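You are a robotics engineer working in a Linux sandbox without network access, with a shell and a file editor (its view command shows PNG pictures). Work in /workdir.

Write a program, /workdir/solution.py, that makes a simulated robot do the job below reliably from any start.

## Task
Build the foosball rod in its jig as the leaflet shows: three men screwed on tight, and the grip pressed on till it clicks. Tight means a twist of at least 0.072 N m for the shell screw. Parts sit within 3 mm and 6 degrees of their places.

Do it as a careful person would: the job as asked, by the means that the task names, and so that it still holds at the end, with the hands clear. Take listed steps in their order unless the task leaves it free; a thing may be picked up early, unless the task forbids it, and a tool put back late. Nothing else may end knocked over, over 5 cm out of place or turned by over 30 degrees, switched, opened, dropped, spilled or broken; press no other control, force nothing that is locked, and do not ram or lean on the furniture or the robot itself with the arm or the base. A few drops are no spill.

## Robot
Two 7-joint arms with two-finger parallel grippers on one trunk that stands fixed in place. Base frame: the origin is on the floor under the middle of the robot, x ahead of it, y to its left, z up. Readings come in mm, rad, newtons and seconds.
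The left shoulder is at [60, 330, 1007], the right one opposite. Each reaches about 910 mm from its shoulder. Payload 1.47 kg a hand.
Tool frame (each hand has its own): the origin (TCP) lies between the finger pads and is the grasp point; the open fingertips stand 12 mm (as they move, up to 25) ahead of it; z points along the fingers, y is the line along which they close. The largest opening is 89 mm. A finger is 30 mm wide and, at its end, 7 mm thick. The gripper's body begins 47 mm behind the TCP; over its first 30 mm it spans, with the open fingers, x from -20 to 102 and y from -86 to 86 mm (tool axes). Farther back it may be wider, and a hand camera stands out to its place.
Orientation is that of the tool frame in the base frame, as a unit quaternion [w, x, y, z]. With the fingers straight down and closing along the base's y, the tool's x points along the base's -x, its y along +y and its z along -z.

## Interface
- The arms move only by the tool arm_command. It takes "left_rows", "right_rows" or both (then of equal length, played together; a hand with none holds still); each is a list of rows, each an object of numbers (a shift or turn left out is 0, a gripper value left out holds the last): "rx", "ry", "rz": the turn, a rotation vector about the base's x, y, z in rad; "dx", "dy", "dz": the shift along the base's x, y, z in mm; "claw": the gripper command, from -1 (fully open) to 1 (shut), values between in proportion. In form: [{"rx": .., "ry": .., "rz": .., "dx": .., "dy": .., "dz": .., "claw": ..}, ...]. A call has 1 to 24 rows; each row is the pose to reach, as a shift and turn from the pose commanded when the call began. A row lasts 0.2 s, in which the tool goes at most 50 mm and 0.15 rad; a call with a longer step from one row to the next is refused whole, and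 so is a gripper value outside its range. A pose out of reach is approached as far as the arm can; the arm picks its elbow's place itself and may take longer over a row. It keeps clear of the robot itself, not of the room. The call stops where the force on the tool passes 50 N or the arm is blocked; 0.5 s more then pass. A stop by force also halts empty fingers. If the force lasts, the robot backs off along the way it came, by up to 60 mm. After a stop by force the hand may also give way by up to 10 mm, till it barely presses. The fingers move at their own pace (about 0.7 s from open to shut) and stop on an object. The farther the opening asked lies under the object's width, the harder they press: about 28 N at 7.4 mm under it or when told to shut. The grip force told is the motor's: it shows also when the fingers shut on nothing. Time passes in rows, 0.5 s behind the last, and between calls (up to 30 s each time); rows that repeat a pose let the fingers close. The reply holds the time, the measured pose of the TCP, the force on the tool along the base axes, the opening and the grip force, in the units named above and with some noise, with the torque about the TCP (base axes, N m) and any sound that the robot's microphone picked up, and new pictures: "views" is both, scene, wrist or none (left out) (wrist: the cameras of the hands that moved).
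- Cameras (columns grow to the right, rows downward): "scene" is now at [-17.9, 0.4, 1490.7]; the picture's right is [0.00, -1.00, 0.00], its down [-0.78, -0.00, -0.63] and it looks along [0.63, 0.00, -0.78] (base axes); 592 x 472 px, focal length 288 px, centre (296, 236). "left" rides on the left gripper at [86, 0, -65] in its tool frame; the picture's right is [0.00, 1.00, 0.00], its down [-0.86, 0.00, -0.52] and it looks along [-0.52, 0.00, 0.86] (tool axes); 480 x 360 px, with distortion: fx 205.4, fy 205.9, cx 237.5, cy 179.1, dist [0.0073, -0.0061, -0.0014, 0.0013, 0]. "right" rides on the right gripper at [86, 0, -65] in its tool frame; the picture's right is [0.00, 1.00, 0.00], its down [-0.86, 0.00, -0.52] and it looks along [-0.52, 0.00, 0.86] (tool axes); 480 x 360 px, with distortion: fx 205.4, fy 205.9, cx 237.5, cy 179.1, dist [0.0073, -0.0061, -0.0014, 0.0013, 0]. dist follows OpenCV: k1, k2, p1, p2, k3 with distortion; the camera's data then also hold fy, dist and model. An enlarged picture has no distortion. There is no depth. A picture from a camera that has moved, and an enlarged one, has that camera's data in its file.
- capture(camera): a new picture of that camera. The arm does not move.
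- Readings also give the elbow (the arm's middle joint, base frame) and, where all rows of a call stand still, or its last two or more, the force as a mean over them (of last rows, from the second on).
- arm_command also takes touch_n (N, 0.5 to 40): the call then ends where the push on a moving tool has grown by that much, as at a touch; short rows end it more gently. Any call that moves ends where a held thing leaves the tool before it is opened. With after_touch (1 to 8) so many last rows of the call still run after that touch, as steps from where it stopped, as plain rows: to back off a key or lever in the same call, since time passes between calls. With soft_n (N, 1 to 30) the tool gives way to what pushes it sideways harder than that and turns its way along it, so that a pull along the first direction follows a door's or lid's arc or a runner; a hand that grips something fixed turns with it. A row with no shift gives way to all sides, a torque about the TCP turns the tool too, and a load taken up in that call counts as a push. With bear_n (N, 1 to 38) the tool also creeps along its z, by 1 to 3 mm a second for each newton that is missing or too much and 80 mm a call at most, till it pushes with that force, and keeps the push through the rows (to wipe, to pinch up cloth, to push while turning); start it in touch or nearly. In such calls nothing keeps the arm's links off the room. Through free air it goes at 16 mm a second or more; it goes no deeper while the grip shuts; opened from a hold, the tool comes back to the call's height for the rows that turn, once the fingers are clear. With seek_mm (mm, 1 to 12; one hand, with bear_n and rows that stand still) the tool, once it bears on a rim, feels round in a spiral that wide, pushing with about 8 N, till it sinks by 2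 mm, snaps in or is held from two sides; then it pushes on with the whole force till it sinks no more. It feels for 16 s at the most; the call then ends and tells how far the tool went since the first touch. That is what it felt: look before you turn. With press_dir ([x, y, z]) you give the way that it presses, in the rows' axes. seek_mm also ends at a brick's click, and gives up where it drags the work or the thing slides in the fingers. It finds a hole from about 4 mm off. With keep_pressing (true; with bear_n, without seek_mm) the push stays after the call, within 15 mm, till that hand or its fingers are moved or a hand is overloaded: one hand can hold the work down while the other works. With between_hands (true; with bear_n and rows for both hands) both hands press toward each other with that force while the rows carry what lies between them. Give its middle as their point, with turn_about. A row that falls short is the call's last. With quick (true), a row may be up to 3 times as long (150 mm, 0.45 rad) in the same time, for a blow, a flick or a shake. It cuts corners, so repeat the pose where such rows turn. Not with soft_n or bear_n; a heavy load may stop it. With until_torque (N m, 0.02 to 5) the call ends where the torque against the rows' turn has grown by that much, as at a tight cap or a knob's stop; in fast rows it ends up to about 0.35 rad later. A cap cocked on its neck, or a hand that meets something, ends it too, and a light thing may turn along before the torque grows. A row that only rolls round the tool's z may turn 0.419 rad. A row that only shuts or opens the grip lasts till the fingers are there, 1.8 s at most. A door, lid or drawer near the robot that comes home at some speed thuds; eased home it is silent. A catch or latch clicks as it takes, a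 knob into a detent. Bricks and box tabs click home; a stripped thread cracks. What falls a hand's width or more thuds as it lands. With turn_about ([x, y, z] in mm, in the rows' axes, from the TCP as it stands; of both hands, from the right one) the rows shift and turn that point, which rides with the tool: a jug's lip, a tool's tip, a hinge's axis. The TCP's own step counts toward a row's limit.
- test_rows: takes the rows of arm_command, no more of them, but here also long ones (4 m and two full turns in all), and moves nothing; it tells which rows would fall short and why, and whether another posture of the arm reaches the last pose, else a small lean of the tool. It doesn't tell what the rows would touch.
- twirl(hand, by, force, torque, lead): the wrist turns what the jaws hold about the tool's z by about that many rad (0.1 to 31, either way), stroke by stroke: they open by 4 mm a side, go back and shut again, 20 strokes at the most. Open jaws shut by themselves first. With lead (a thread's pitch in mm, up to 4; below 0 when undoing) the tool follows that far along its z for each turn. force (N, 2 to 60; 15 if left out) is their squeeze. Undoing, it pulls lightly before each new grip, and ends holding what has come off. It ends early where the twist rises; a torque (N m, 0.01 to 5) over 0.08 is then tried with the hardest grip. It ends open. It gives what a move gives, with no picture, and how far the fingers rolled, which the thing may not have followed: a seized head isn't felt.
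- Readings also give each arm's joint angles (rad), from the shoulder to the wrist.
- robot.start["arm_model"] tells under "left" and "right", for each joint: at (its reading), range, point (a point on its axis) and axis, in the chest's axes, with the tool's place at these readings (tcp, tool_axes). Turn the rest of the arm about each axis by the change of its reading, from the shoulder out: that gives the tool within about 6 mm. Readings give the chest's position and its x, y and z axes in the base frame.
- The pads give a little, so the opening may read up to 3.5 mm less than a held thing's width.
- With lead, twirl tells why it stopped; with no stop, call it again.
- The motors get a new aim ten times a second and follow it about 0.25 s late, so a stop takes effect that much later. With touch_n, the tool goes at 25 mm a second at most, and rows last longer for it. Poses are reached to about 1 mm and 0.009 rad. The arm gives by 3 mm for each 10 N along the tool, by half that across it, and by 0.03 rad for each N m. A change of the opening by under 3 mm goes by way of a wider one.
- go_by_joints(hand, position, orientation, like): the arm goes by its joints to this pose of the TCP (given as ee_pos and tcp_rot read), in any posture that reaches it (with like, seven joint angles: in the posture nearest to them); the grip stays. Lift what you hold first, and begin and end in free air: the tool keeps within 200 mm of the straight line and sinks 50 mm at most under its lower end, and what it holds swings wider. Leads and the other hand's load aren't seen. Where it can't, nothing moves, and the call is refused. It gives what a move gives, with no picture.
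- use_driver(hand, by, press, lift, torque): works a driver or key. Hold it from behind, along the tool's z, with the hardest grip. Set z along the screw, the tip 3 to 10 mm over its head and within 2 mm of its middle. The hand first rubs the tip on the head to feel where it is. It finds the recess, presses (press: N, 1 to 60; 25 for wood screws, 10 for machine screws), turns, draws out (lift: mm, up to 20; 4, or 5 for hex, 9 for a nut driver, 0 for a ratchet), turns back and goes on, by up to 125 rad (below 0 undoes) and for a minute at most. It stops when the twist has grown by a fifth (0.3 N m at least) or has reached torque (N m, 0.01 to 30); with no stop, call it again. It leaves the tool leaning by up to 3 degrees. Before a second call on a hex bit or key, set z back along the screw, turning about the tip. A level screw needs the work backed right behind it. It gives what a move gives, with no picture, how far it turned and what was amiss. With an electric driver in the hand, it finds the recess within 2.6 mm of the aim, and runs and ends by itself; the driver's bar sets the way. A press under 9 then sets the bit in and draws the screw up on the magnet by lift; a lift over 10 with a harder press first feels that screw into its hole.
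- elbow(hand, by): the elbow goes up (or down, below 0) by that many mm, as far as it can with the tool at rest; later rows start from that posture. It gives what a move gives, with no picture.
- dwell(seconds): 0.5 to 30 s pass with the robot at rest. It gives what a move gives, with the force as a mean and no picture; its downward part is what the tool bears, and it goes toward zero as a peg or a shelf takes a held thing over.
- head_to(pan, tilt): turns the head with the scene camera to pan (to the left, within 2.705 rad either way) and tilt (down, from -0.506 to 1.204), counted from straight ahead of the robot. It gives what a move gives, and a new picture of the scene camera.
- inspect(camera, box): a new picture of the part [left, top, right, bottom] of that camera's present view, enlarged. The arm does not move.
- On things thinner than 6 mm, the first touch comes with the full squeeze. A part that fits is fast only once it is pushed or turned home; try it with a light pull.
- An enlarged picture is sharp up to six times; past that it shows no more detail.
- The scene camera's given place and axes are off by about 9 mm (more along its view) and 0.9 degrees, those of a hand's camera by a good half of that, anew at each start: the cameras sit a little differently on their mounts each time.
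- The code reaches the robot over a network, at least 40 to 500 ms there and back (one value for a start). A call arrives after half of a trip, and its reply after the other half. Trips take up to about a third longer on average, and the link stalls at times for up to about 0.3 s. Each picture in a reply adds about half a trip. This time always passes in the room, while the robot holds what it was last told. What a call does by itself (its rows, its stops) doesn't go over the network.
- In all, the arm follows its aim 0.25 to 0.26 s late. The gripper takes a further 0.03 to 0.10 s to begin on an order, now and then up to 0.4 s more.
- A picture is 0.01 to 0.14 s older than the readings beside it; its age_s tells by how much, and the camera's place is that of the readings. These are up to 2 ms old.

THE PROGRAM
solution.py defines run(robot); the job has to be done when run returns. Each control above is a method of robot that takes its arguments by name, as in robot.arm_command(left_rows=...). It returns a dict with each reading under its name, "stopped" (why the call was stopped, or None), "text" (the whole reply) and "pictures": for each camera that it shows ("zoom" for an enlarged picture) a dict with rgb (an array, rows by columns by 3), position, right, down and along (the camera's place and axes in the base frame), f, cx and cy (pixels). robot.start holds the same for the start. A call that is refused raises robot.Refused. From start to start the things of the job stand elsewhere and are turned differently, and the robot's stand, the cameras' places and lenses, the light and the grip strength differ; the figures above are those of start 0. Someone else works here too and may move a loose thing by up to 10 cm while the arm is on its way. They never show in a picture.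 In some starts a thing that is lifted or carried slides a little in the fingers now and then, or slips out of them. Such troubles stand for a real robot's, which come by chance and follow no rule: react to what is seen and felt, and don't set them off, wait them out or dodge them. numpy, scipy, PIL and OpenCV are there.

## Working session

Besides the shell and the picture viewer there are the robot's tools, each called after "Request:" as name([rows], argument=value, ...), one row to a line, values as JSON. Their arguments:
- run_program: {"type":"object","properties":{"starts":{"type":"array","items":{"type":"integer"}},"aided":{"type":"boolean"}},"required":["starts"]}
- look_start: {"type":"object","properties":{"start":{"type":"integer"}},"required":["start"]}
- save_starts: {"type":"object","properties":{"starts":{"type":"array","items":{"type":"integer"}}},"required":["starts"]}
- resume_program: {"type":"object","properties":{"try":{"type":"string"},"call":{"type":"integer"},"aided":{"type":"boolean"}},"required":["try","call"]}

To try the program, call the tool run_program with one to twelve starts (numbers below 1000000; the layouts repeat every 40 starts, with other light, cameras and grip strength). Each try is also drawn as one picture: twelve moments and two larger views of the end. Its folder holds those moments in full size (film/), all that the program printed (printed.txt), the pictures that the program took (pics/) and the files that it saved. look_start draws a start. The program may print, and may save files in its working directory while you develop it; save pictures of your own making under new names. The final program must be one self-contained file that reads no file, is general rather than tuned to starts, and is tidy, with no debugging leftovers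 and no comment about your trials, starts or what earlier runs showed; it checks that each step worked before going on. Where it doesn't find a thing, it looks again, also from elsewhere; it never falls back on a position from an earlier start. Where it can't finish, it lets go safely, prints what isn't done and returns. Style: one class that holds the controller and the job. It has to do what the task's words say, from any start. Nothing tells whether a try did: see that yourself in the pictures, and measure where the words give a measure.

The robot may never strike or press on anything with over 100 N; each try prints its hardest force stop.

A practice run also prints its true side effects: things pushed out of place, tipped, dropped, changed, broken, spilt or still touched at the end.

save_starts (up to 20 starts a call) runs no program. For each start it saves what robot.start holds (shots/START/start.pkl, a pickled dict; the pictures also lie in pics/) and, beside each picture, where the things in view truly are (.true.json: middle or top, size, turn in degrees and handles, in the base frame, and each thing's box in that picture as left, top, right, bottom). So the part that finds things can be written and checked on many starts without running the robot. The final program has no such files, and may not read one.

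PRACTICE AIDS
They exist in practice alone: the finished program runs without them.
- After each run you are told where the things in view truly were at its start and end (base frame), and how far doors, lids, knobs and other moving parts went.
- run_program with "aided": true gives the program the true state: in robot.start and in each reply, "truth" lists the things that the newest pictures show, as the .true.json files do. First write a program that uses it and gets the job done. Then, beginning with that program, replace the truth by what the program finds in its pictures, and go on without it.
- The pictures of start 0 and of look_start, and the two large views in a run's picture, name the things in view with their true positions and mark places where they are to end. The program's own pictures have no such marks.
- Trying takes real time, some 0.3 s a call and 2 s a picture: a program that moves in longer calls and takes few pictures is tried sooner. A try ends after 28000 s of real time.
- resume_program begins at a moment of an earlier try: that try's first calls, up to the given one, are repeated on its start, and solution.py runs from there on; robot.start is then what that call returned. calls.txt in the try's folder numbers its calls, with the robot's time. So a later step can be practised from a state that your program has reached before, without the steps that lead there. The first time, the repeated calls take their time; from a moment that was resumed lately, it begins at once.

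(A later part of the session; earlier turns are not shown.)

```bash
cd /workdir; ls . dev runs; wc dev/*.py; cat dev/p1_geo.py
```

```text
.:
dev
pics
runs
shots
solution.py
start0

dev:
a1.py
a2.py
a3.py
a4.py
a5.py
a6.py
a7.py
a8.py
base.py
cal26.pkl
e1.py
e2.py
e3.py
geo.py
lay.py
m.png
m1.png
mont.py
p1_geo.py
p2_models.py
t1.py
t2.py
t3.py

runs:
003_start0
004_start0
005_start26
006_start26
007_start26
    5    22   270 dev/a1.py
   44   109  2013 dev/a2.py
   54   157  2439 dev/a3.py
    9    24   402 dev/a4.py
    8    23   453 dev/a5.py
    5     8   398 dev/a6.py
   10    20   604 dev/a7.py
   14    37   682 dev/a8.py
  102   298  5033 dev/base.py
   18    34   819 dev/e1.py
   41    77  2324 dev/e2.py
   27    62  1223 dev/e3.py
   69   170  3385 dev/geo.py
    2     6    47 dev/lay.py
   15    42   726 dev/mont.py
  309  1420 11705 dev/p1_geo.py
  257  1682 12820 dev/p2_models.py
   33    97  1898 dev/t1.py
   17    42   753 dev/t2.py
   17    65  1012 dev/t3.py
 1056  4395 49006 total
"""Builds the foosball rod: back shells, rod, front shells, screws, grip.

Lengths are in mm, angles in rad. A pose is a 4 x 4 matrix in the base frame.
"""
from types import SimpleNamespace as Record

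import cv2
import numpy as np
from scipy.optimize import least_squares
from scipy.spatial import ConvexHull, cKDTree
from scipy.spatial.transform import Rotation

# ------------------------------------------------------------------ geometry

UP = np.array([0.0, 0.0, 1.0])


def turn(vector):
    return Rotation.from_rotvec(vector).as_matrix()


def turn_vector(matrix):
    return Rotation.from_matrix(matrix).as_rotvec()


def pose(position=(0, 0, 0), rotation=np.eye(3)):
    matrix = np.eye(4)
    matrix[:3, :3], matrix[:3, 3] = rotation, position
    return matrix


def flat(position, yaw):
    return pose(position, turn(UP * yaw))


def shifted(matrix, shift):
    return pose(matrix[:3, 3] + shift, matrix[:3, :3])


def inverse(matrix):
    return pose(-matrix[:3, :3].T @ matrix[:3, 3], matrix[:3, :3].T)


def apply(matrix, points):
    return np.asarray(points, float) @ matrix[:3, :3].T + matrix[:3, 3]


def yaw_of(matrix):
    return np.arctan2(matrix[1, 0], matrix[0, 0])


def unit(vector):
    return np.asarray(vector, float) / max(np.linalg.norm(vector), 1e-9)


def wrap(angle):
    return (angle + np.pi) % (2 * np.pi) - np.pi


def swing(a, b):
    """The smallest turn, as a vector, that takes direction a to direction b."""
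    axis = np.cross(a, b)
    return unit(axis) * np.arctan2(np.linalg.norm(axis), np.dot(a, b))


def tool_axes(heading, lean=(0, 0, 0)):
    """Fingers down, the camera's side toward heading, then leaned by a turn."""
    return turn(lean) @ turn(UP * heading) @ np.diag([1.0, -1.0, -1.0])


def heading_and_lean(rotation):
    lean = swing(-UP, rotation[:3, 2])
    return yaw_of(turn(-lean) @ rotation[:3, :3]), lean


def corners(x, y, z):
    return np.array([(a, b, c) for a in x for b in y for c in z], float)


def ring(radius, count=16, phase=0.0):
    angles = phase + np.arange(count) * 2 * np.pi / count
    return radius * np.c_[np.cos(angles), np.sin(angles)]


def lathe(profile, count=16, phase=0.0):
    """Points of a body round the x axis, from pairs of (x, radius)."""
    return np.vstack([np.c_[np.full(count, x), ring(r, count, phase)] for x, r in profile])


# ------------------------------------------------------------------- cameras

def make_view(picture, mount_error=np.zeros(6)):
    """A picture with its camera, the camera's mounting error taken out."""
    axes = np.array([picture["right"], picture["down"], picture["along"]]).T
    axes = Rotation.from_matrix(axes).as_matrix()
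    return Record(
        picture=picture, rgb=picture["rgb"], hidden=[],
        position=np.array(picture["position"], float) + axes @ mount_error[:3],
        axes=axes @ turn(mount_error[3:]),
        f=np.array([picture["f"], picture.get("fy", picture["f"])]),
        centre=np.array([picture["cx"], picture["cy"]]) - 0.5,
        dist=np.array(picture.get("dist", np.zeros(5)), float))


def distortion(view, xy):
    k1, k2, p1, p2, _ = view.dist
    x, y = xy[..., 0], xy[..., 1]
    r2 = np.minimum(x * x + y * y, 3.0)
    radial = k1 * r2 + k2 * r2 * r2
    return np.stack([x * radial + 2 * p1 * x * y + p2 * (r2 + 2 * x * x),
                     y * radial + p1 * (r2 + 2 * y * y) + 2 * p2 * x * y], -1)


def project(view, points):
    local = (np.asarray(points, float) - view.position) @ view.axes
    xy = local[..., :2] / np.maximum(local[..., 2:], 1.0)
    if view.dist.any():
        xy = xy + distortion(view, xy)
    return xy * view.f + view.centre


def ray(view, pixel):
    seen = xy = (np.asarray(pixel, float) - view.centre) / view.f
    for _ in range(3):
        xy = seen - distortion(view, xy)
    return np.concatenate([xy, np.ones_like(xy[..., :1])], -1) @ view.axes.T


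def at_height(view, pixel, z):
    direction = ray(view, pixel)
    return view.position + direction * ((z - view.position[2]) / direction[..., 2:])


def in_picture(view, pixels, margin=2):
    size = np.array(view.rgb.shape[1::-1])
    return np.all((pixels >= margin) & (pixels <= size - 1 - margin), -1)


def pixels_per_mm(view, point):
    return view.f[0] / max((np.asarray(point) - view.position) @ view.axes[:, 2], 1.0)


def sample(image, pixels):
    pixels = np.clip(pixels, -1e4, 1e4).astype(np.float32)
    return cv2.remap(image, pixels[..., 0], pixels[..., 1], cv2.INTER_LINEAR,
                     borderMode=cv2.BORDER_REPLICATE)


def plan_grid(frame, half, step):
    """Points on a frame's xy plane: x grows with the columns, y with the rows."""
    x, y = (np.arange(-round(h / step), round(h / step) + 1) * step for h in half)
    x, y = np.meshgrid(x, y)
    return apply(frame, np.stack([x, y, np.zeros_like(x)], -1))


def plan_picture(views, grid):
    """The views' colours on a grid of points, and where any view sees them."""
    colours = np.zeros(grid.shape, np.float32)
    seen = np.zeros(grid.shape[:2], bool)
    for view in views:
        pixels = project(view, grid)
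        shown = in_picture(view, pixels, 0) & ~seen
        if view.hidden:
            shown &= sample(hidden_mask(view), pixels) == 0
        colours[shown] = sample(view.rgb, pixels)[shown]
        seen |= shown
    return colours, seen


def hidden_mask(view):
    """Where the hand's own fingers stand in the picture."""
    mask = np.zeros(view.rgb.shape[:2], np.uint8)
    for part in view.hidden:
        hull = cv2.convexHull(np.clip(project(view, part), -2e4, 2e4).astype(np.int32))
        cv2.fillConvexPoly(mask, hull, 255)
    return mask


def redness(rgb):
    """High on the red plastic, also under glare; near zero on wood, steel and table."""
    rgb = rgb.astype(np.float32)
    return rgb[..., 0] - 2 * rgb[..., 1] + rgb[..., 2]


def peak_offset(before, at, after):
    return 0.5 * (before - after) / np.minimum(before - 2 * at + after, -1e-6)


# --------------------------------------------------------------- outline fit

def edge_points(solid, pixels, spacing):
    """Points along a closed chain of corners, with their outward normals."""
    points, normals = [], []
    middle = pixels.mean(0)
    for i in range(len(solid)):
        j = (i + 1) % len(solid)
        along = pixels[j] - pixels[i]
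        length = np.linalg.norm(along)
        if length < 0.3 * spacing:
            continue
        normal = np.array([along[1], -along[0]]) / length
        normal *= np.sign(normal @ (pixels[i] - middle))
        count = int(min(max(1, round(length / spacing)), 80))
        share = (np.arange(count)[:, None] + 0.5) / count
        points.append(solid[i] + share * (solid[j] - solid[i]))
        normals.append(np.tile(normal, (count, 1)))
    if not points:
        return np.zeros((0, 3)), np.zeros((0, 2))
    return np.vstack(points), np.vstack(normals)


def depth_inside(hull, pixels):
    """How far each pixel lies inside a convex polygon (below 0 outside)."""
    along = np.roll(hull, -1, 0) - hull
    normals = np.c_[along[:, 1], -along[:, 0]]
    normals /= np.maximum(np.linalg.norm(normals, axis=1, keepdims=True), 1e-9)
    normals *= np.sign(((hull - hull.mean(0)) * normals).sum(1, keepdims=True))
    return ((hull * normals).sum(1) - pixels @ normals.T).min(1)


def outline(view, model, place):
    """The model's visible border points (its own frame) and their normals in the picture."""
    scale = pixels_per_mm(view, place[:3, 3])
    spacing = max(model.spacing * scale, 2.0)
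    hulls = []
    for part in model.parts + model.covers:
        pixels = project(view, apply(place, part))
        order = cv2.convexHull(pixels.astype(np.float32), returnPoints=False)[:, 0]
        hulls.append((part[order], pixels[order]))
    points, normals = [], []
    for i, (solid, hull) in enumerate(hulls[:len(model.parts)]):
        found, normal = edge_points(solid, hull, spacing)
        pixels = project(view, apply(place, found))
        keep = model.real(found)
        for j, (_, other) in enumerate(hulls):
            if j != i and len(other) > 2:
                keep &= depth_inside(other, pixels + normal * 0.8 * scale) < -0.3 * scale
        points.append(found[keep])
        normals.append(normal[keep])
    for mark in model.marks:
        if (view.position - apply(place, mark[0])) @ place[:3, 2] > 0:
            found, normal = edge_points(mark, project(view, apply(place, mark)), spacing / 2)
            points.append(found)
            normals.append(-normal)
    points, normals = np.vstack(points), np.vstack(normals)
    pixels = project(view, apply(place, points))
    keep = in_picture(view, pixels, 3)
    if view.hidden and len(points):
        keep &= sample(hidden_mask(view), pixels[None])[0] == 0
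    return points[keep], normals[keep]


def find_edges(image, pixels, normals, reach, least):
    """Along each normal: the offset of the steepest fall of the image, and whether it is clear."""
    steps = np.arange(-int(reach) - 2, int(reach) + 3, dtype=float)
    profiles = sample(image, pixels[:, None] + steps[None, :, None] * normals[:, None])
    fall = (profiles[:, :-2] - profiles[:, 2:]).reshape(len(pixels), len(steps) - 2, -1)
    fall = fall[..., 0] if fall.shape[2] == 1 else np.linalg.norm(fall, axis=2)
    steps = steps[1:-1]
    best = 1 + np.argmax((fall * (1 - 0.4 * np.abs(steps) / steps[-1]))[:, 1:-1], 1)
    before, at, after = (fall[np.arange(len(best)), best + k] for k in (-1, 0, 1))
    clear = (at > least) & (at >= 0.9 * np.maximum(before, after))
    return steps[best] + np.clip(peak_offset(before, at, after), -1, 1), clear


def fit_outline(views, model, guess, freedom, reaches=(4, 2, 1, 0.7)):
    """Fits a model's pose to its borders in the views.

    freedom is the guess's uncertainty along and about the model's own axes.
    Gives the pose and the share of the border that was found where it belongs.
    """
    images = [cv2.GaussianBlur(model.channel(view.rgb), (0, 0), 1.0) for view in views]
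    freedom, change = np.asarray(freedom, float), np.zeros(6)

    def placed(values):
        return guess @ pose(values[:3] * freedom[:3], turn(values[3:] * freedom[3:]))

    share = 0.0
    for reach in reaches:
        place, matches, total = placed(change), [], 0
        for view, image in zip(views, images):
            points, normals = outline(view, model, place)
            if not len(points):
                continue
            scale = pixels_per_mm(view, place[:3, 3])
            pixels = project(view, apply(place, points))
            offsets, clear = find_edges(image, pixels, normals, max(reach * scale, 2), model.contrast)
            targets = pixels + offsets[:, None] * normals
            matches.append((view, points[clear], normals[clear], targets[clear], scale))
            total += len(points)
        if sum(len(match[1]) for match in matches) < 10:
            return place, 0.0

        def misses(values):
            return np.concatenate([
                ((project(view, apply(placed(values), points)) - targets) * normals).sum(1) / scale
                for view, points, normals, targets, scale in matches])

        for _ in range(4):
            miss = misses(change)
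            slope = np.array([(misses(change + 1e-3 * e) - miss) / 1e-3 for e in np.eye(6)]).T
            weight = 1 / (1 + (miss / (0.25 * reach)) ** 2) / 0.4 ** 2
            change -= np.linalg.solve(slope.T @ (slope * weight[:, None]) + np.eye(6),
                                      slope.T @ (miss * weight) + change)
        grain = max(1 / match[4] for match in matches)
        share = np.sum(np.abs(misses(change)) < 0.4 + 0.5 * grain) / total
    return placed(change), share
```

```bash
cd /workdir; cat dev/p2_models.py; cat dev/base.py
```

```text
# ------------------------------------------------------- the jig and its parts
# The jig's frame: the origin is on the plate under the rod's axis, at the
# middle nest; x points from the men's feet to their heads, y to the rod's stop.

PLATE_THICK = 18.0
NESTS = (-190.0, 0.0, 190.0)
LABELS = np.array([(-87.0, y, 0.0) for y in NESTS])
LABEL_SIZE = (11.0, 26.0)
STOP_FACE = 451.4
SHELL_THICK = 12.4
HOLE = np.array([-19.0, 0.0, SHELL_THICK])
ROD_LENGTH, ROD_RADIUS = 900.0, 8.0
ROD_ON_REST = np.array([121.0, 0.0, 2.0])
GRIP_LENGTH, GRIP_WIDTH = 110.0, 31.0
SCREW_LENGTH, HEAD_HEIGHT, HEAD_RADIUS, SHANK_RADIUS = 26.0, 4.0, 4.5, 2.5
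TABLE = ((-213.0, 330.0), (-625.0, 625.0))
PLATE = ((-94.0, 56.0), (-245.0, 245.0))
FIXTURES = [  # x range, y range, top
    (*PLATE, 0.0),
    ((-25, 25), (245, 470), 0.0),
    ((-25, 25), (451, 470), 30.0),
    ((106, 136), (-284, 284), -10.0),
    ((100, 142), (256, 284), 6.0),
    ((100, 142), (-284, -256), 6.0),
    ((-164, -132), (72, 198), -4.0),
] + [((-36, 28), (y + a, y + b), 3.5) for y in NESTS for a, b in ((-23.5, -16.5), (16.5, 23.5))]


def half_man(side):
    """The convex pieces of a shell: torso, head, legs and the black foot.

    The origin is on the rod's axis, x points to the head, z from back to front.
    """
    rim = []
    for inset, z in ((0.0, 0.0), (0.0, SHELL_THICK - 0.5), (0.5, SHELL_THICK)):
        for x, y, radius, quarter in ((18.0, 11.05, 5.0, 0), (-27.0, 13.05, 3.0, 1)):
            for angle in (quarter + np.linspace(0, 1, 4)) * np.pi / 2:
                a, b = x + (radius - inset) * np.cos(angle), y + (radius - inset) * np.sin(angle)
                rim += [(a, b, z), (a, -b, z)]
    head = np.vstack([np.c_[ring(11.1 * np.cos(a), 24) + (32.4, 0), np.full(24, 10.5 * np.sin(a))]
                      for a in np.linspace(0, 1.4, 7)])
    legs = np.vstack([corners([-30], (-10.1, 10.1), (0, 5.3)), corners([-62], (-7.6, 7.6), (0, 5.3))])
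    foot = corners((-77, -62), (-11, 11), (0, 6.5))
    return [part * (1, 1, side) for part in (np.array(rim), head, legs, foot)]


def make_model(parts, covers=(), marks=(), real=None, channel=redness, contrast=7.0, spacing=1.5):
    """parts give the outline, covers only hide it, marks are light patches on the upper face."""
    return Record(parts=list(parts), covers=list(covers), marks=list(marks), channel=channel,
                  contrast=contrast, spacing=spacing,
                  real=real or (lambda points: np.ones(len(points), bool)))


def off_groove(points):
    return (np.abs(points[:, 0]) > 9.5) | (np.abs(points[:, 2]) > 9.5)


def filled(points, step=3.0):
    """A cloud that covers the surface of a convex body."""
    hull = ConvexHull(points)
    cloud = []
    for a, b, c in points[hull.simplices]:
        count = int(max(np.linalg.norm(b - a), np.linalg.norm(c - a), np.linalg.norm(c - b)) / step) + 1
        i, j = np.nonzero(np.add.outer(np.arange(count + 1), np.arange(count + 1)) <= count)
        cloud.append(a + np.outer(i / count, b - a) + np.outer(j / count, c - a))
    cloud = np.vstack(cloud)
    return cloud[np.unique(np.round(cloud / step * 1.5), axis=0, return_index=True)[1]]


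FRONT, BACK = half_man(1), half_man(-1)
STRIPE = np.array([(x, y, SHELL_THICK + 0.1) for x, y in ((0.9, -14.6), (8.1, -14.6), (8.1, 14.6), (0.9, 14.6))])
PEG = np.vstack([np.c_[ring(2.5, 8) + (16, 0), np.full(8, z)] for z in (0, 6)])
OCTAGON = GRIP_WIDTH / 2 / np.cos(np.pi / 8)
GRIP = lathe([(-55, OCTAGON - 2), (-53, OCTAGON), (53, OCTAGON), (55, OCTAGON - 2)], 8, np.pi / 8)
SCREW_HEAD = lathe([(22, HEAD_RADIUS), (24.7, HEAD_RADIUS), (26, 3.4)])
SCREW_SHANK = lathe([(0, 2.0), (0.6, SHANK_RADIUS), (22, SHANK_RADIUS)])
ROD = lathe([(-450, ROD_RADIUS), (450, ROD_RADIUS)], 12)
BUMPER = lathe([(415, 11.5), (440, 11.5)], 24)
BODIES = {"back": BACK + [PEG], "front": FRONT, "grip": [GRIP], "screw": [SCREW_HEAD, SCREW_SHANK],
          "rod": [ROD, BUMPER]}
CLOUDS = {kind: np.vstack([filled(part, 6.0 if kind == "rod" else 3.0) for part in parts])
          for kind, parts in BODIES.items()}
MODELS = {
    "back": make_model(BACK[:3], [BACK[3], PEG], real=off_groove),
    "front": make_model(FRONT[:3], [FRONT[3]], [STRIPE], real=off_groove),
    "grip": make_model([GRIP]),
}
RESTING_HEIGHT = {"back": SHELL_THICK, "front": 0.0, "grip": GRIP_WIDTH / 2}
GRIPPED_WIDTH = {"back": 32.0, "front": 32.0, "grip": GRIP_WIDTH, "screw": 2 * HEAD_RADIUS,
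                 "rod": 2 * ROD_RADIUS}

# ------------------------------------------------------------------- the robot

HANDS = ("left", "right")
SIDE = {"left": 1.0, "right": -1.0}
FULL_OPENING = 89.0
CAMERA_IN_TOOL = np.array([86.0, 0.0, -65.0])
WRIST_BACK, WRIST_ASIDE, ARM_REACH = 247.0, 76.0, 637.0


def finger_reach(opening):
    """How far the fingertips stand ahead of the TCP."""
    return np.interp(opening, [0, 16, 32, 45, 60, 75, 89], [24.6, 25.3, 24.8, 23.7, 21.3, 17.5, 12.4])


def finger_boxes(opening):
    """Low and high corners of the boxes that hold the fingers, in the tool's frame."""
    tip, inner = finger_reach(opening), opening / 2
    boxes = []
    for width, thick, start, end in ((15, 7, 0, 38), (9, 13, 8, 38), (12, 24, 34, 75)):
        for side in (-1, 1):
            y = sorted((side * inner, side * (inner + thick)))
            boxes.append(((-width, y[0], tip - end), (width, y[1], tip - start)))
    return np.array(boxes, float)


def hand_boxes(opening):
    body = [((-22, -60, -80), (22, 60, -40)), ((-45, -45, -260), (45, 45, -75)),
            ((20, -45, -110), (110, 45, -47))]
    return np.concatenate([finger_boxes(opening), body])


def box_corners(box):
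    return corners(*np.transpose(box))


def box_clearance(boxes, points):
    """The least distance from the points to the boxes; below 0 where one is inside."""
    if not len(points):
        return 99.0
    beyond = np.maximum(boxes[:, None, 0] - points, points - boxes[:, None, 1])
    return float((np.linalg.norm(np.maximum(beyond, 0), axis=2) + np.minimum(beyond.max(2), 0)).min())


# ---------------------------------------------------------------- recognition

def find_label(view, frame, window, step):
    """The pixel at the middle of the FOOT label that lies near the frame's origin, or None."""
    half = np.array(LABEL_SIZE) / 2
    grid = plan_grid(frame, half + window + 3, step)
    colours, seen = plan_picture([view], grid)
    white = colours.min(2)
    size, rim = np.round(2 * half[::-1] / step).astype(int), int(round(1.5 / step))
    pattern = np.zeros(size + 2 * rim, np.float32)
    pattern[rim:-rim, rim:-rim] = 1
    pattern[3 * rim:-3 * rim, 2 * rim:-2 * rim] = 0.6
    _, score, _, (column, row) = cv2.minMaxLoc(cv2.matchTemplate(white, pattern, cv2.TM_CCOEFF_NORMED))
    if score < 0.55 or not seen[row:row + pattern.shape[0], column:column + pattern.shape[1]].all():
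        return None
    column, row = column + rim, row + rim

    def middle(profile, start, length):
        slope = np.gradient(cv2.GaussianBlur(profile[None], (0, 0), 1.0)[0])
        ends = []
        for guess, rise in ((start, slope), (start + length, -slope)):
            low = max(guess - rim + 1, 1)
            k = low + int(np.argmax(rise[low:min(guess + rim - 1, len(rise) - 1)]))
            ends.append(k + np.clip(peak_offset(*rise[k - 1:k + 2]), -1, 1))
        return np.mean(ends), abs(ends[1] - ends[0] - length) * step

    blank = np.r_[row + rim // 2:row + 2 * rim, row + size[0] - 2 * rim:row + size[0] - rim // 2]
    x, x_error = middle(white[blank].mean(0), column, size[1])
    y, y_error = middle(white[:, column + rim:column + size[1] - rim].mean(1), row, size[0])
    if max(x_error, y_error) > 1.0 + 1.5 / pixels_per_mm(view, frame[:3, 3]):
        return None
    return project(view, grid[0, 0] + frame[:3, :3] @ (x * step, y * step, 0))


def turned_patterns(pattern, count, span=2 * np.pi):
    """A square pattern turned about its middle, with each turn's angle."""
    middle = (pattern.shape[0] - 1) / 2
    for angle in (np.arange(count) - count // 2) * span / count:
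        matrix = cv2.getRotationMatrix2D((middle, middle), -np.degrees(angle), 1.0)
        yield angle, cv2.warpAffine(pattern, matrix, pattern.shape)


def best_matches(image, pattern, count, span=2 * np.pi):
    """For each pixel the best score of the turned pattern there, and that turn."""
    best, angles = np.full(image.shape, -np.inf, np.float32), np.zeros(image.shape)
    for angle, turned in turned_patterns(pattern, count, span):
        score = cv2.filter2D(image, -1, turned, borderType=cv2.BORDER_CONSTANT)
        angles[score > best] = angle
        best = np.maximum(best, score)
    return best, angles


def footprint(parts, radius, step, margin, holes=()):
    """A pattern that sums to 1 on the parts' plan and counts a margin round it against it."""
    size = int(radius / step)
    mask = np.zeros((2 * size + 1, 2 * size + 1), np.uint8)
    for value, bodies in ((1, parts), (0, holes)):
        for body in bodies:
            hull = cv2.convexHull(np.round((body[:, :2] / step + size) * 16).astype(np.int32))
            cv2.fillConvexPoly(mask, hull, value, shift=4)
    around = cv2.dilate(mask, np.ones((3, 3), np.uint8), iterations=round(margin / step)) - mask
    return (mask / mask.sum() - 0.5 * around / around.sum()).astype(np.float32)


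def find_jig(view, height):
    """A first pose of the jig, from its wooden outline in the scene picture."""
    step = 4.0
    grid = plan_grid(flat((650, 0, height), 0), (500, 900), step)
    colours, _ = plan_picture([view], grid)
    red, green, blue = np.moveaxis(colours, 2, 0)
    wood = ((green > 1.25 * blue) & (red > green) & (red < 1.7 * green) & (green > 50)).astype(np.float32)
    pattern = footprint([corners(x, y, [0]) for x, y, _ in FIXTURES[:2]], 500, step, 16)
    score, angles = best_matches(wood, pattern, 41, 1.2)
    best = np.unravel_index(np.argmax(score), score.shape)
    return flat(grid[best], angles[best]) if score[best] > 0.45 else None


def has_stripe(views, place):
    points = apply(place, corners((3, 4.5, 6), np.linspace(-10, 10, 6), [SHELL_THICK]))
    beside = apply(place, corners((-9, -6), np.linspace(-10, 10, 6), [SHELL_THICK]))
    stripe, seen = plan_picture(views, points[None])
    face, face_seen = plan_picture(views, beside[None])
    if not (seen.any() and face_seen.any()):
        return False
    return bool(np.median(stripe[seen][:, 1]) > 1.2 * np.median(face[face_seen][:, 1]) + 15
                and np.median(redness(stripe)[seen]) < 0.5 * np.median(redness(face)[face_seen]))


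def find_red_parts(views, frame, half, support):
    """The shells and grips that lie round a frame's origin; support gives the height under a point."""
    step = 2.0
    grid = plan_grid(shifted(frame, UP * 8), half, step)
    colours, _ = plan_picture(views, grid)
    red = np.clip((redness(colours) - 15) / 25, 0, 1) * (colours[..., 1] - colours[..., 2] < 0.22 * colours[..., 0])
    red = red.astype(np.float32)
    guesses = []
    for shape, parts in (("shell", BACK[:3]), ("grip", [GRIP])):
        score, angles = best_matches(red, footprint(parts, 76, step, 8), 36)
        peaks = (score > 0.5) & (score == cv2.dilate(score, np.ones((9, 9), np.uint8)))
        guesses += [(score[i], shape, grid[i], angles[i] + yaw_of(frame)) for i in zip(*np.nonzero(peaks))]
    found = []
    for _, shape, point, yaw in sorted(guesses, key=lambda guess: -guess[0])[:40]:
        body = apply(flat(point, yaw), (-5, 0, 0))
        if any(thing.share > 0.8 and thing.tree.query(body)[0] < 14 for thing in found):
            continue
        showing = [view for view in views if in_picture(view, project(view, point), -20)]
        for kind in ("grip",) if shape == "grip" else ("back", "front"):
            z = support(point) + RESTING_HEIGHT[kind]
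            middle = z + (SHELL_THICK / 2 - RESTING_HEIGHT[kind]) * (shape == "shell")
            start = at_height(showing[0], project(showing[0], point), middle) if showing else point
            place, share = fit_outline(showing, MODELS[kind], flat((*start[:2], z), yaw),
                                       (10, 10, 0.1, 0.001, 0.001, 0.2), (7, 4, 2, 1))
            if share > 0.5 and (kind == "grip" or has_stripe(showing, flat(
                    (*place[:2, 3], support(point)), yaw_of(place))) == (kind == "front")):
                found.append(Record(kind=kind, pose=place, share=share, tree=cKDTree(apply(place, CLOUDS[kind]))))
    things = []
    for thing in sorted(found, key=lambda thing: -thing.share):
        core = apply(thing.pose, [(x, 0, 0) for x in (-40, -20, 0, 20)])
        if all(np.sum(other.tree.query(core)[0] < 16) < 2 for other in things):
            things.append(thing)
    return [Record(kind=thing.kind, pose=thing.pose, share=thing.share, done=False) for thing in things]


import numpy as np, cv2, pickle, os
from scipy.spatial.transform import Rotation as Rot

def qR(q): return Rot.from_quat([q[1],q[2],q[3],q[0]]).as_matrix()
def rv(v): return Rot.from_rotvec(v).as_matrix()
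def Rz(a): return rv([0,0,np.radians(a)])
def Ry(a): return rv([0,np.radians(a),0])
def Rx(a): return rv([np.radians(a),0,0])
DOWN=np.diag([-1.,1,-1])
def ori(yaw=0,pitch=0,roll=0): return Rz(yaw)@DOWN@Ry(pitch)@Rx(roll)
CAM=np.array([86,0,-65.]); ALONG=np.array([-0.5163,0,0.8564])
class B:
    def __init__(s,robot):
        s.r=robot; s.st=dict(robot.start); s.log=[]; s.truth=robot.start.get('truth')
    def call(s,name,**k):
        o=getattr(s.r,name)(**k)
        s.st.update({a:b for a,b in o.items() if a!='pictures'})
        if o.get('stopped'): print('STOP',name,o['stopped'])
        s.last=o
        return o
    def pose(s,h): return np.array(s.st[h+'_ee_pos']),qR(s.st[h+'_tcp_rot'])
    def rows(s,h,p,R,step=45,ang=0.14,claw=None,hold=0):
        p0,R0=s.pose(h)
        d=np.array(p,float)-p0; w=Rot.from_matrix(R@R0.T).as_rotvec()
        n=max(1,int(np.ceil(max(np.linalg.norm(d)/step,np.linalg.norm(w)/ang))))
        return d,w,n
    def move(s,h,p,R=None,step=45,ang=0.14,claw=None,hold=0,**k):
        if R is None: R=s.pose(h)[1]
        while True:
            d,w,n=s.rows(h,p,R,step,ang)
            m=min(n,24-hold)
            rows=[]
            for i in list(range(1,m+1))+[m]*(hold if m==n else 0):
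                f=i/n
                r=dict(dx=d[0]*f,dy=d[1]*f,dz=d[2]*f,rx=w[0]*f,ry=w[1]*f,rz=w[2]*f)
                if claw is not None: r['claw']=claw
                rows.append({a:float(b) for a,b in r.items()})
            o=s.call('arm_command',**{h+'_rows':rows},**k)
            if m==n or o['stopped']: break
        e=np.linalg.norm(s.pose(h)[0]-p)
        if e>3: print('short',h,np.round(p),e,o['text'][:200])
        return o
    def rel(s,h,d,n=1,w=(0,0,0),claw=None,hold=0,**k):
        rows=[]
        for i in list(range(1,n+1))+[n]*hold:
            f=i/n
            r=dict(dx=d[0]*f,dy=d[1]*f,dz=d[2]*f,rx=w[0]*f,ry=w[1]*f,rz=w[2]*f)
            if claw is not None: r['claw']=claw
            rows.append({a:float(b) for a,b in r.items()})
        return s.call('arm_command',**{h+'_rows':rows},**k)
    def claw(s,h,c): return s.call('arm_command',**{h+'_rows':[dict(claw=float(c))]})
    def width(s,h,w): return s.claw(h,1-2*w/89)
    def look(s,h,target,R,dist):
        p=np.array(target)-R@(CAM+ALONG*dist)
        s.move(h,p,R)
    def snap(s,h,box=None,tag=''):
        if box is None: o=s.call('capture',camera=h); pic=o['pictures'][h]
        else: o=s.call('inspect',camera=h,box=[float(b) for b in box]); pic=o['pictures']['zoom']
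        pic=dict(pic); pic['tag']=tag; pic['cam']=h
        if h!='scene': pic['pose']=s.pose(h)
        s.log.append(pic); return pic
    def save(s,name='log.pkl'): pickle.dump(s.log,open(name,'wb'))
    def show(s,h,t=''):
        print(t,'t=%.1f'%s.st['time'],h,s.st[h+'_ee_pos'],'F',s.st[h+'_contact_force'],'T',s.st[h+'_ft_torque'],'w',s.st[h+'_gripper_width'],'g',s.st[h+'_grasp_force'],'q',s.st[h+'_joint angles'])

class B2(B):
    """orientation kept as (yaw,pitch,roll) with continuous yaw"""
    def __init__(s,robot):
        B.__init__(s,robot); s.ang={'left':np.zeros(3),'right':np.zeros(3)}
    def go(s,h,p,ang=None,step=45,claw=None,**k):
        a0=s.cur(h); a1=a0 if ang is None else np.array(list(ang)+[0]*(3-len(ang)),float)
        p0=s.pose(h)[0]; p=np.array(p,float)
        n=max(1,int(np.ceil(max(np.linalg.norm(p-p0)/step,np.radians(np.abs(a1-a0).sum())/0.135))))
        i=0
        while i<n:
            m=min(n-i,20); pc,Rc=s.pose(h); rows=[]
            if i>0: pc,Rc=p0+(p-p0)*i/n,ori(*(a0+(a1-a0)*i/n))
            for j in range(i+1,i+m+1):
                d=p0+(p-p0)*j/n-pc; w=Rot.from_matrix(ori(*(a0+(a1-a0)*j/n))@Rc.T).as_rotvec()
                r=dict(dx=d[0],dy=d[1],dz=d[2],rx=w[0],ry=w[1],rz=w[2])
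                if claw is not None: r['claw']=claw
                rows.append({a:float(b) for a,b in r.items()})
            o=s.call('arm_command',**{h+'_rows':rows},**k); i+=m
            if o['stopped']: break
        s.ang[h]=a1
        e=np.linalg.norm(s.pose(h)[0]-p)
        if e>4 and not o['stopped']: print('short',h,np.round(p),a1,round(e),[k for k in o if 'short' in k])
        return o
    def cur(s,h):
        from scipy.optimize import least_squares
        R=s.pose(h)[1]
        return least_squares(lambda a:Rot.from_matrix(ori(*a)@R.T).as_rotvec(),s.ang[h]).x
    def view(s,h,T,ang,dist):
        s.go(h,np.array(T)-ori(*ang)@(CAM+ALONG*dist),ang)
    def uv(s,h,P):
        p,R=s.pose(h); q=R.T@(np.array(P)-p)-CAM
        z=q@ALONG; return np.array([237.5+205.4*q[1]/z,179.1+205.9*(q@[0.8564,0,0.5163])/z]),z
    def zoom(s,h,P,half,tag=''):
        (u,v),z=s.uv(h,P); w=max(40,half*205/z); hh=w*0.75
        if not(0<u<480 and 0<v<360 and z>0): return
        u=np.clip(u,w,480-w); v=np.clip(v,hh,360-hh)
        return s.snap(h,[u-w,v-hh,u+w,v+hh],tag)
```

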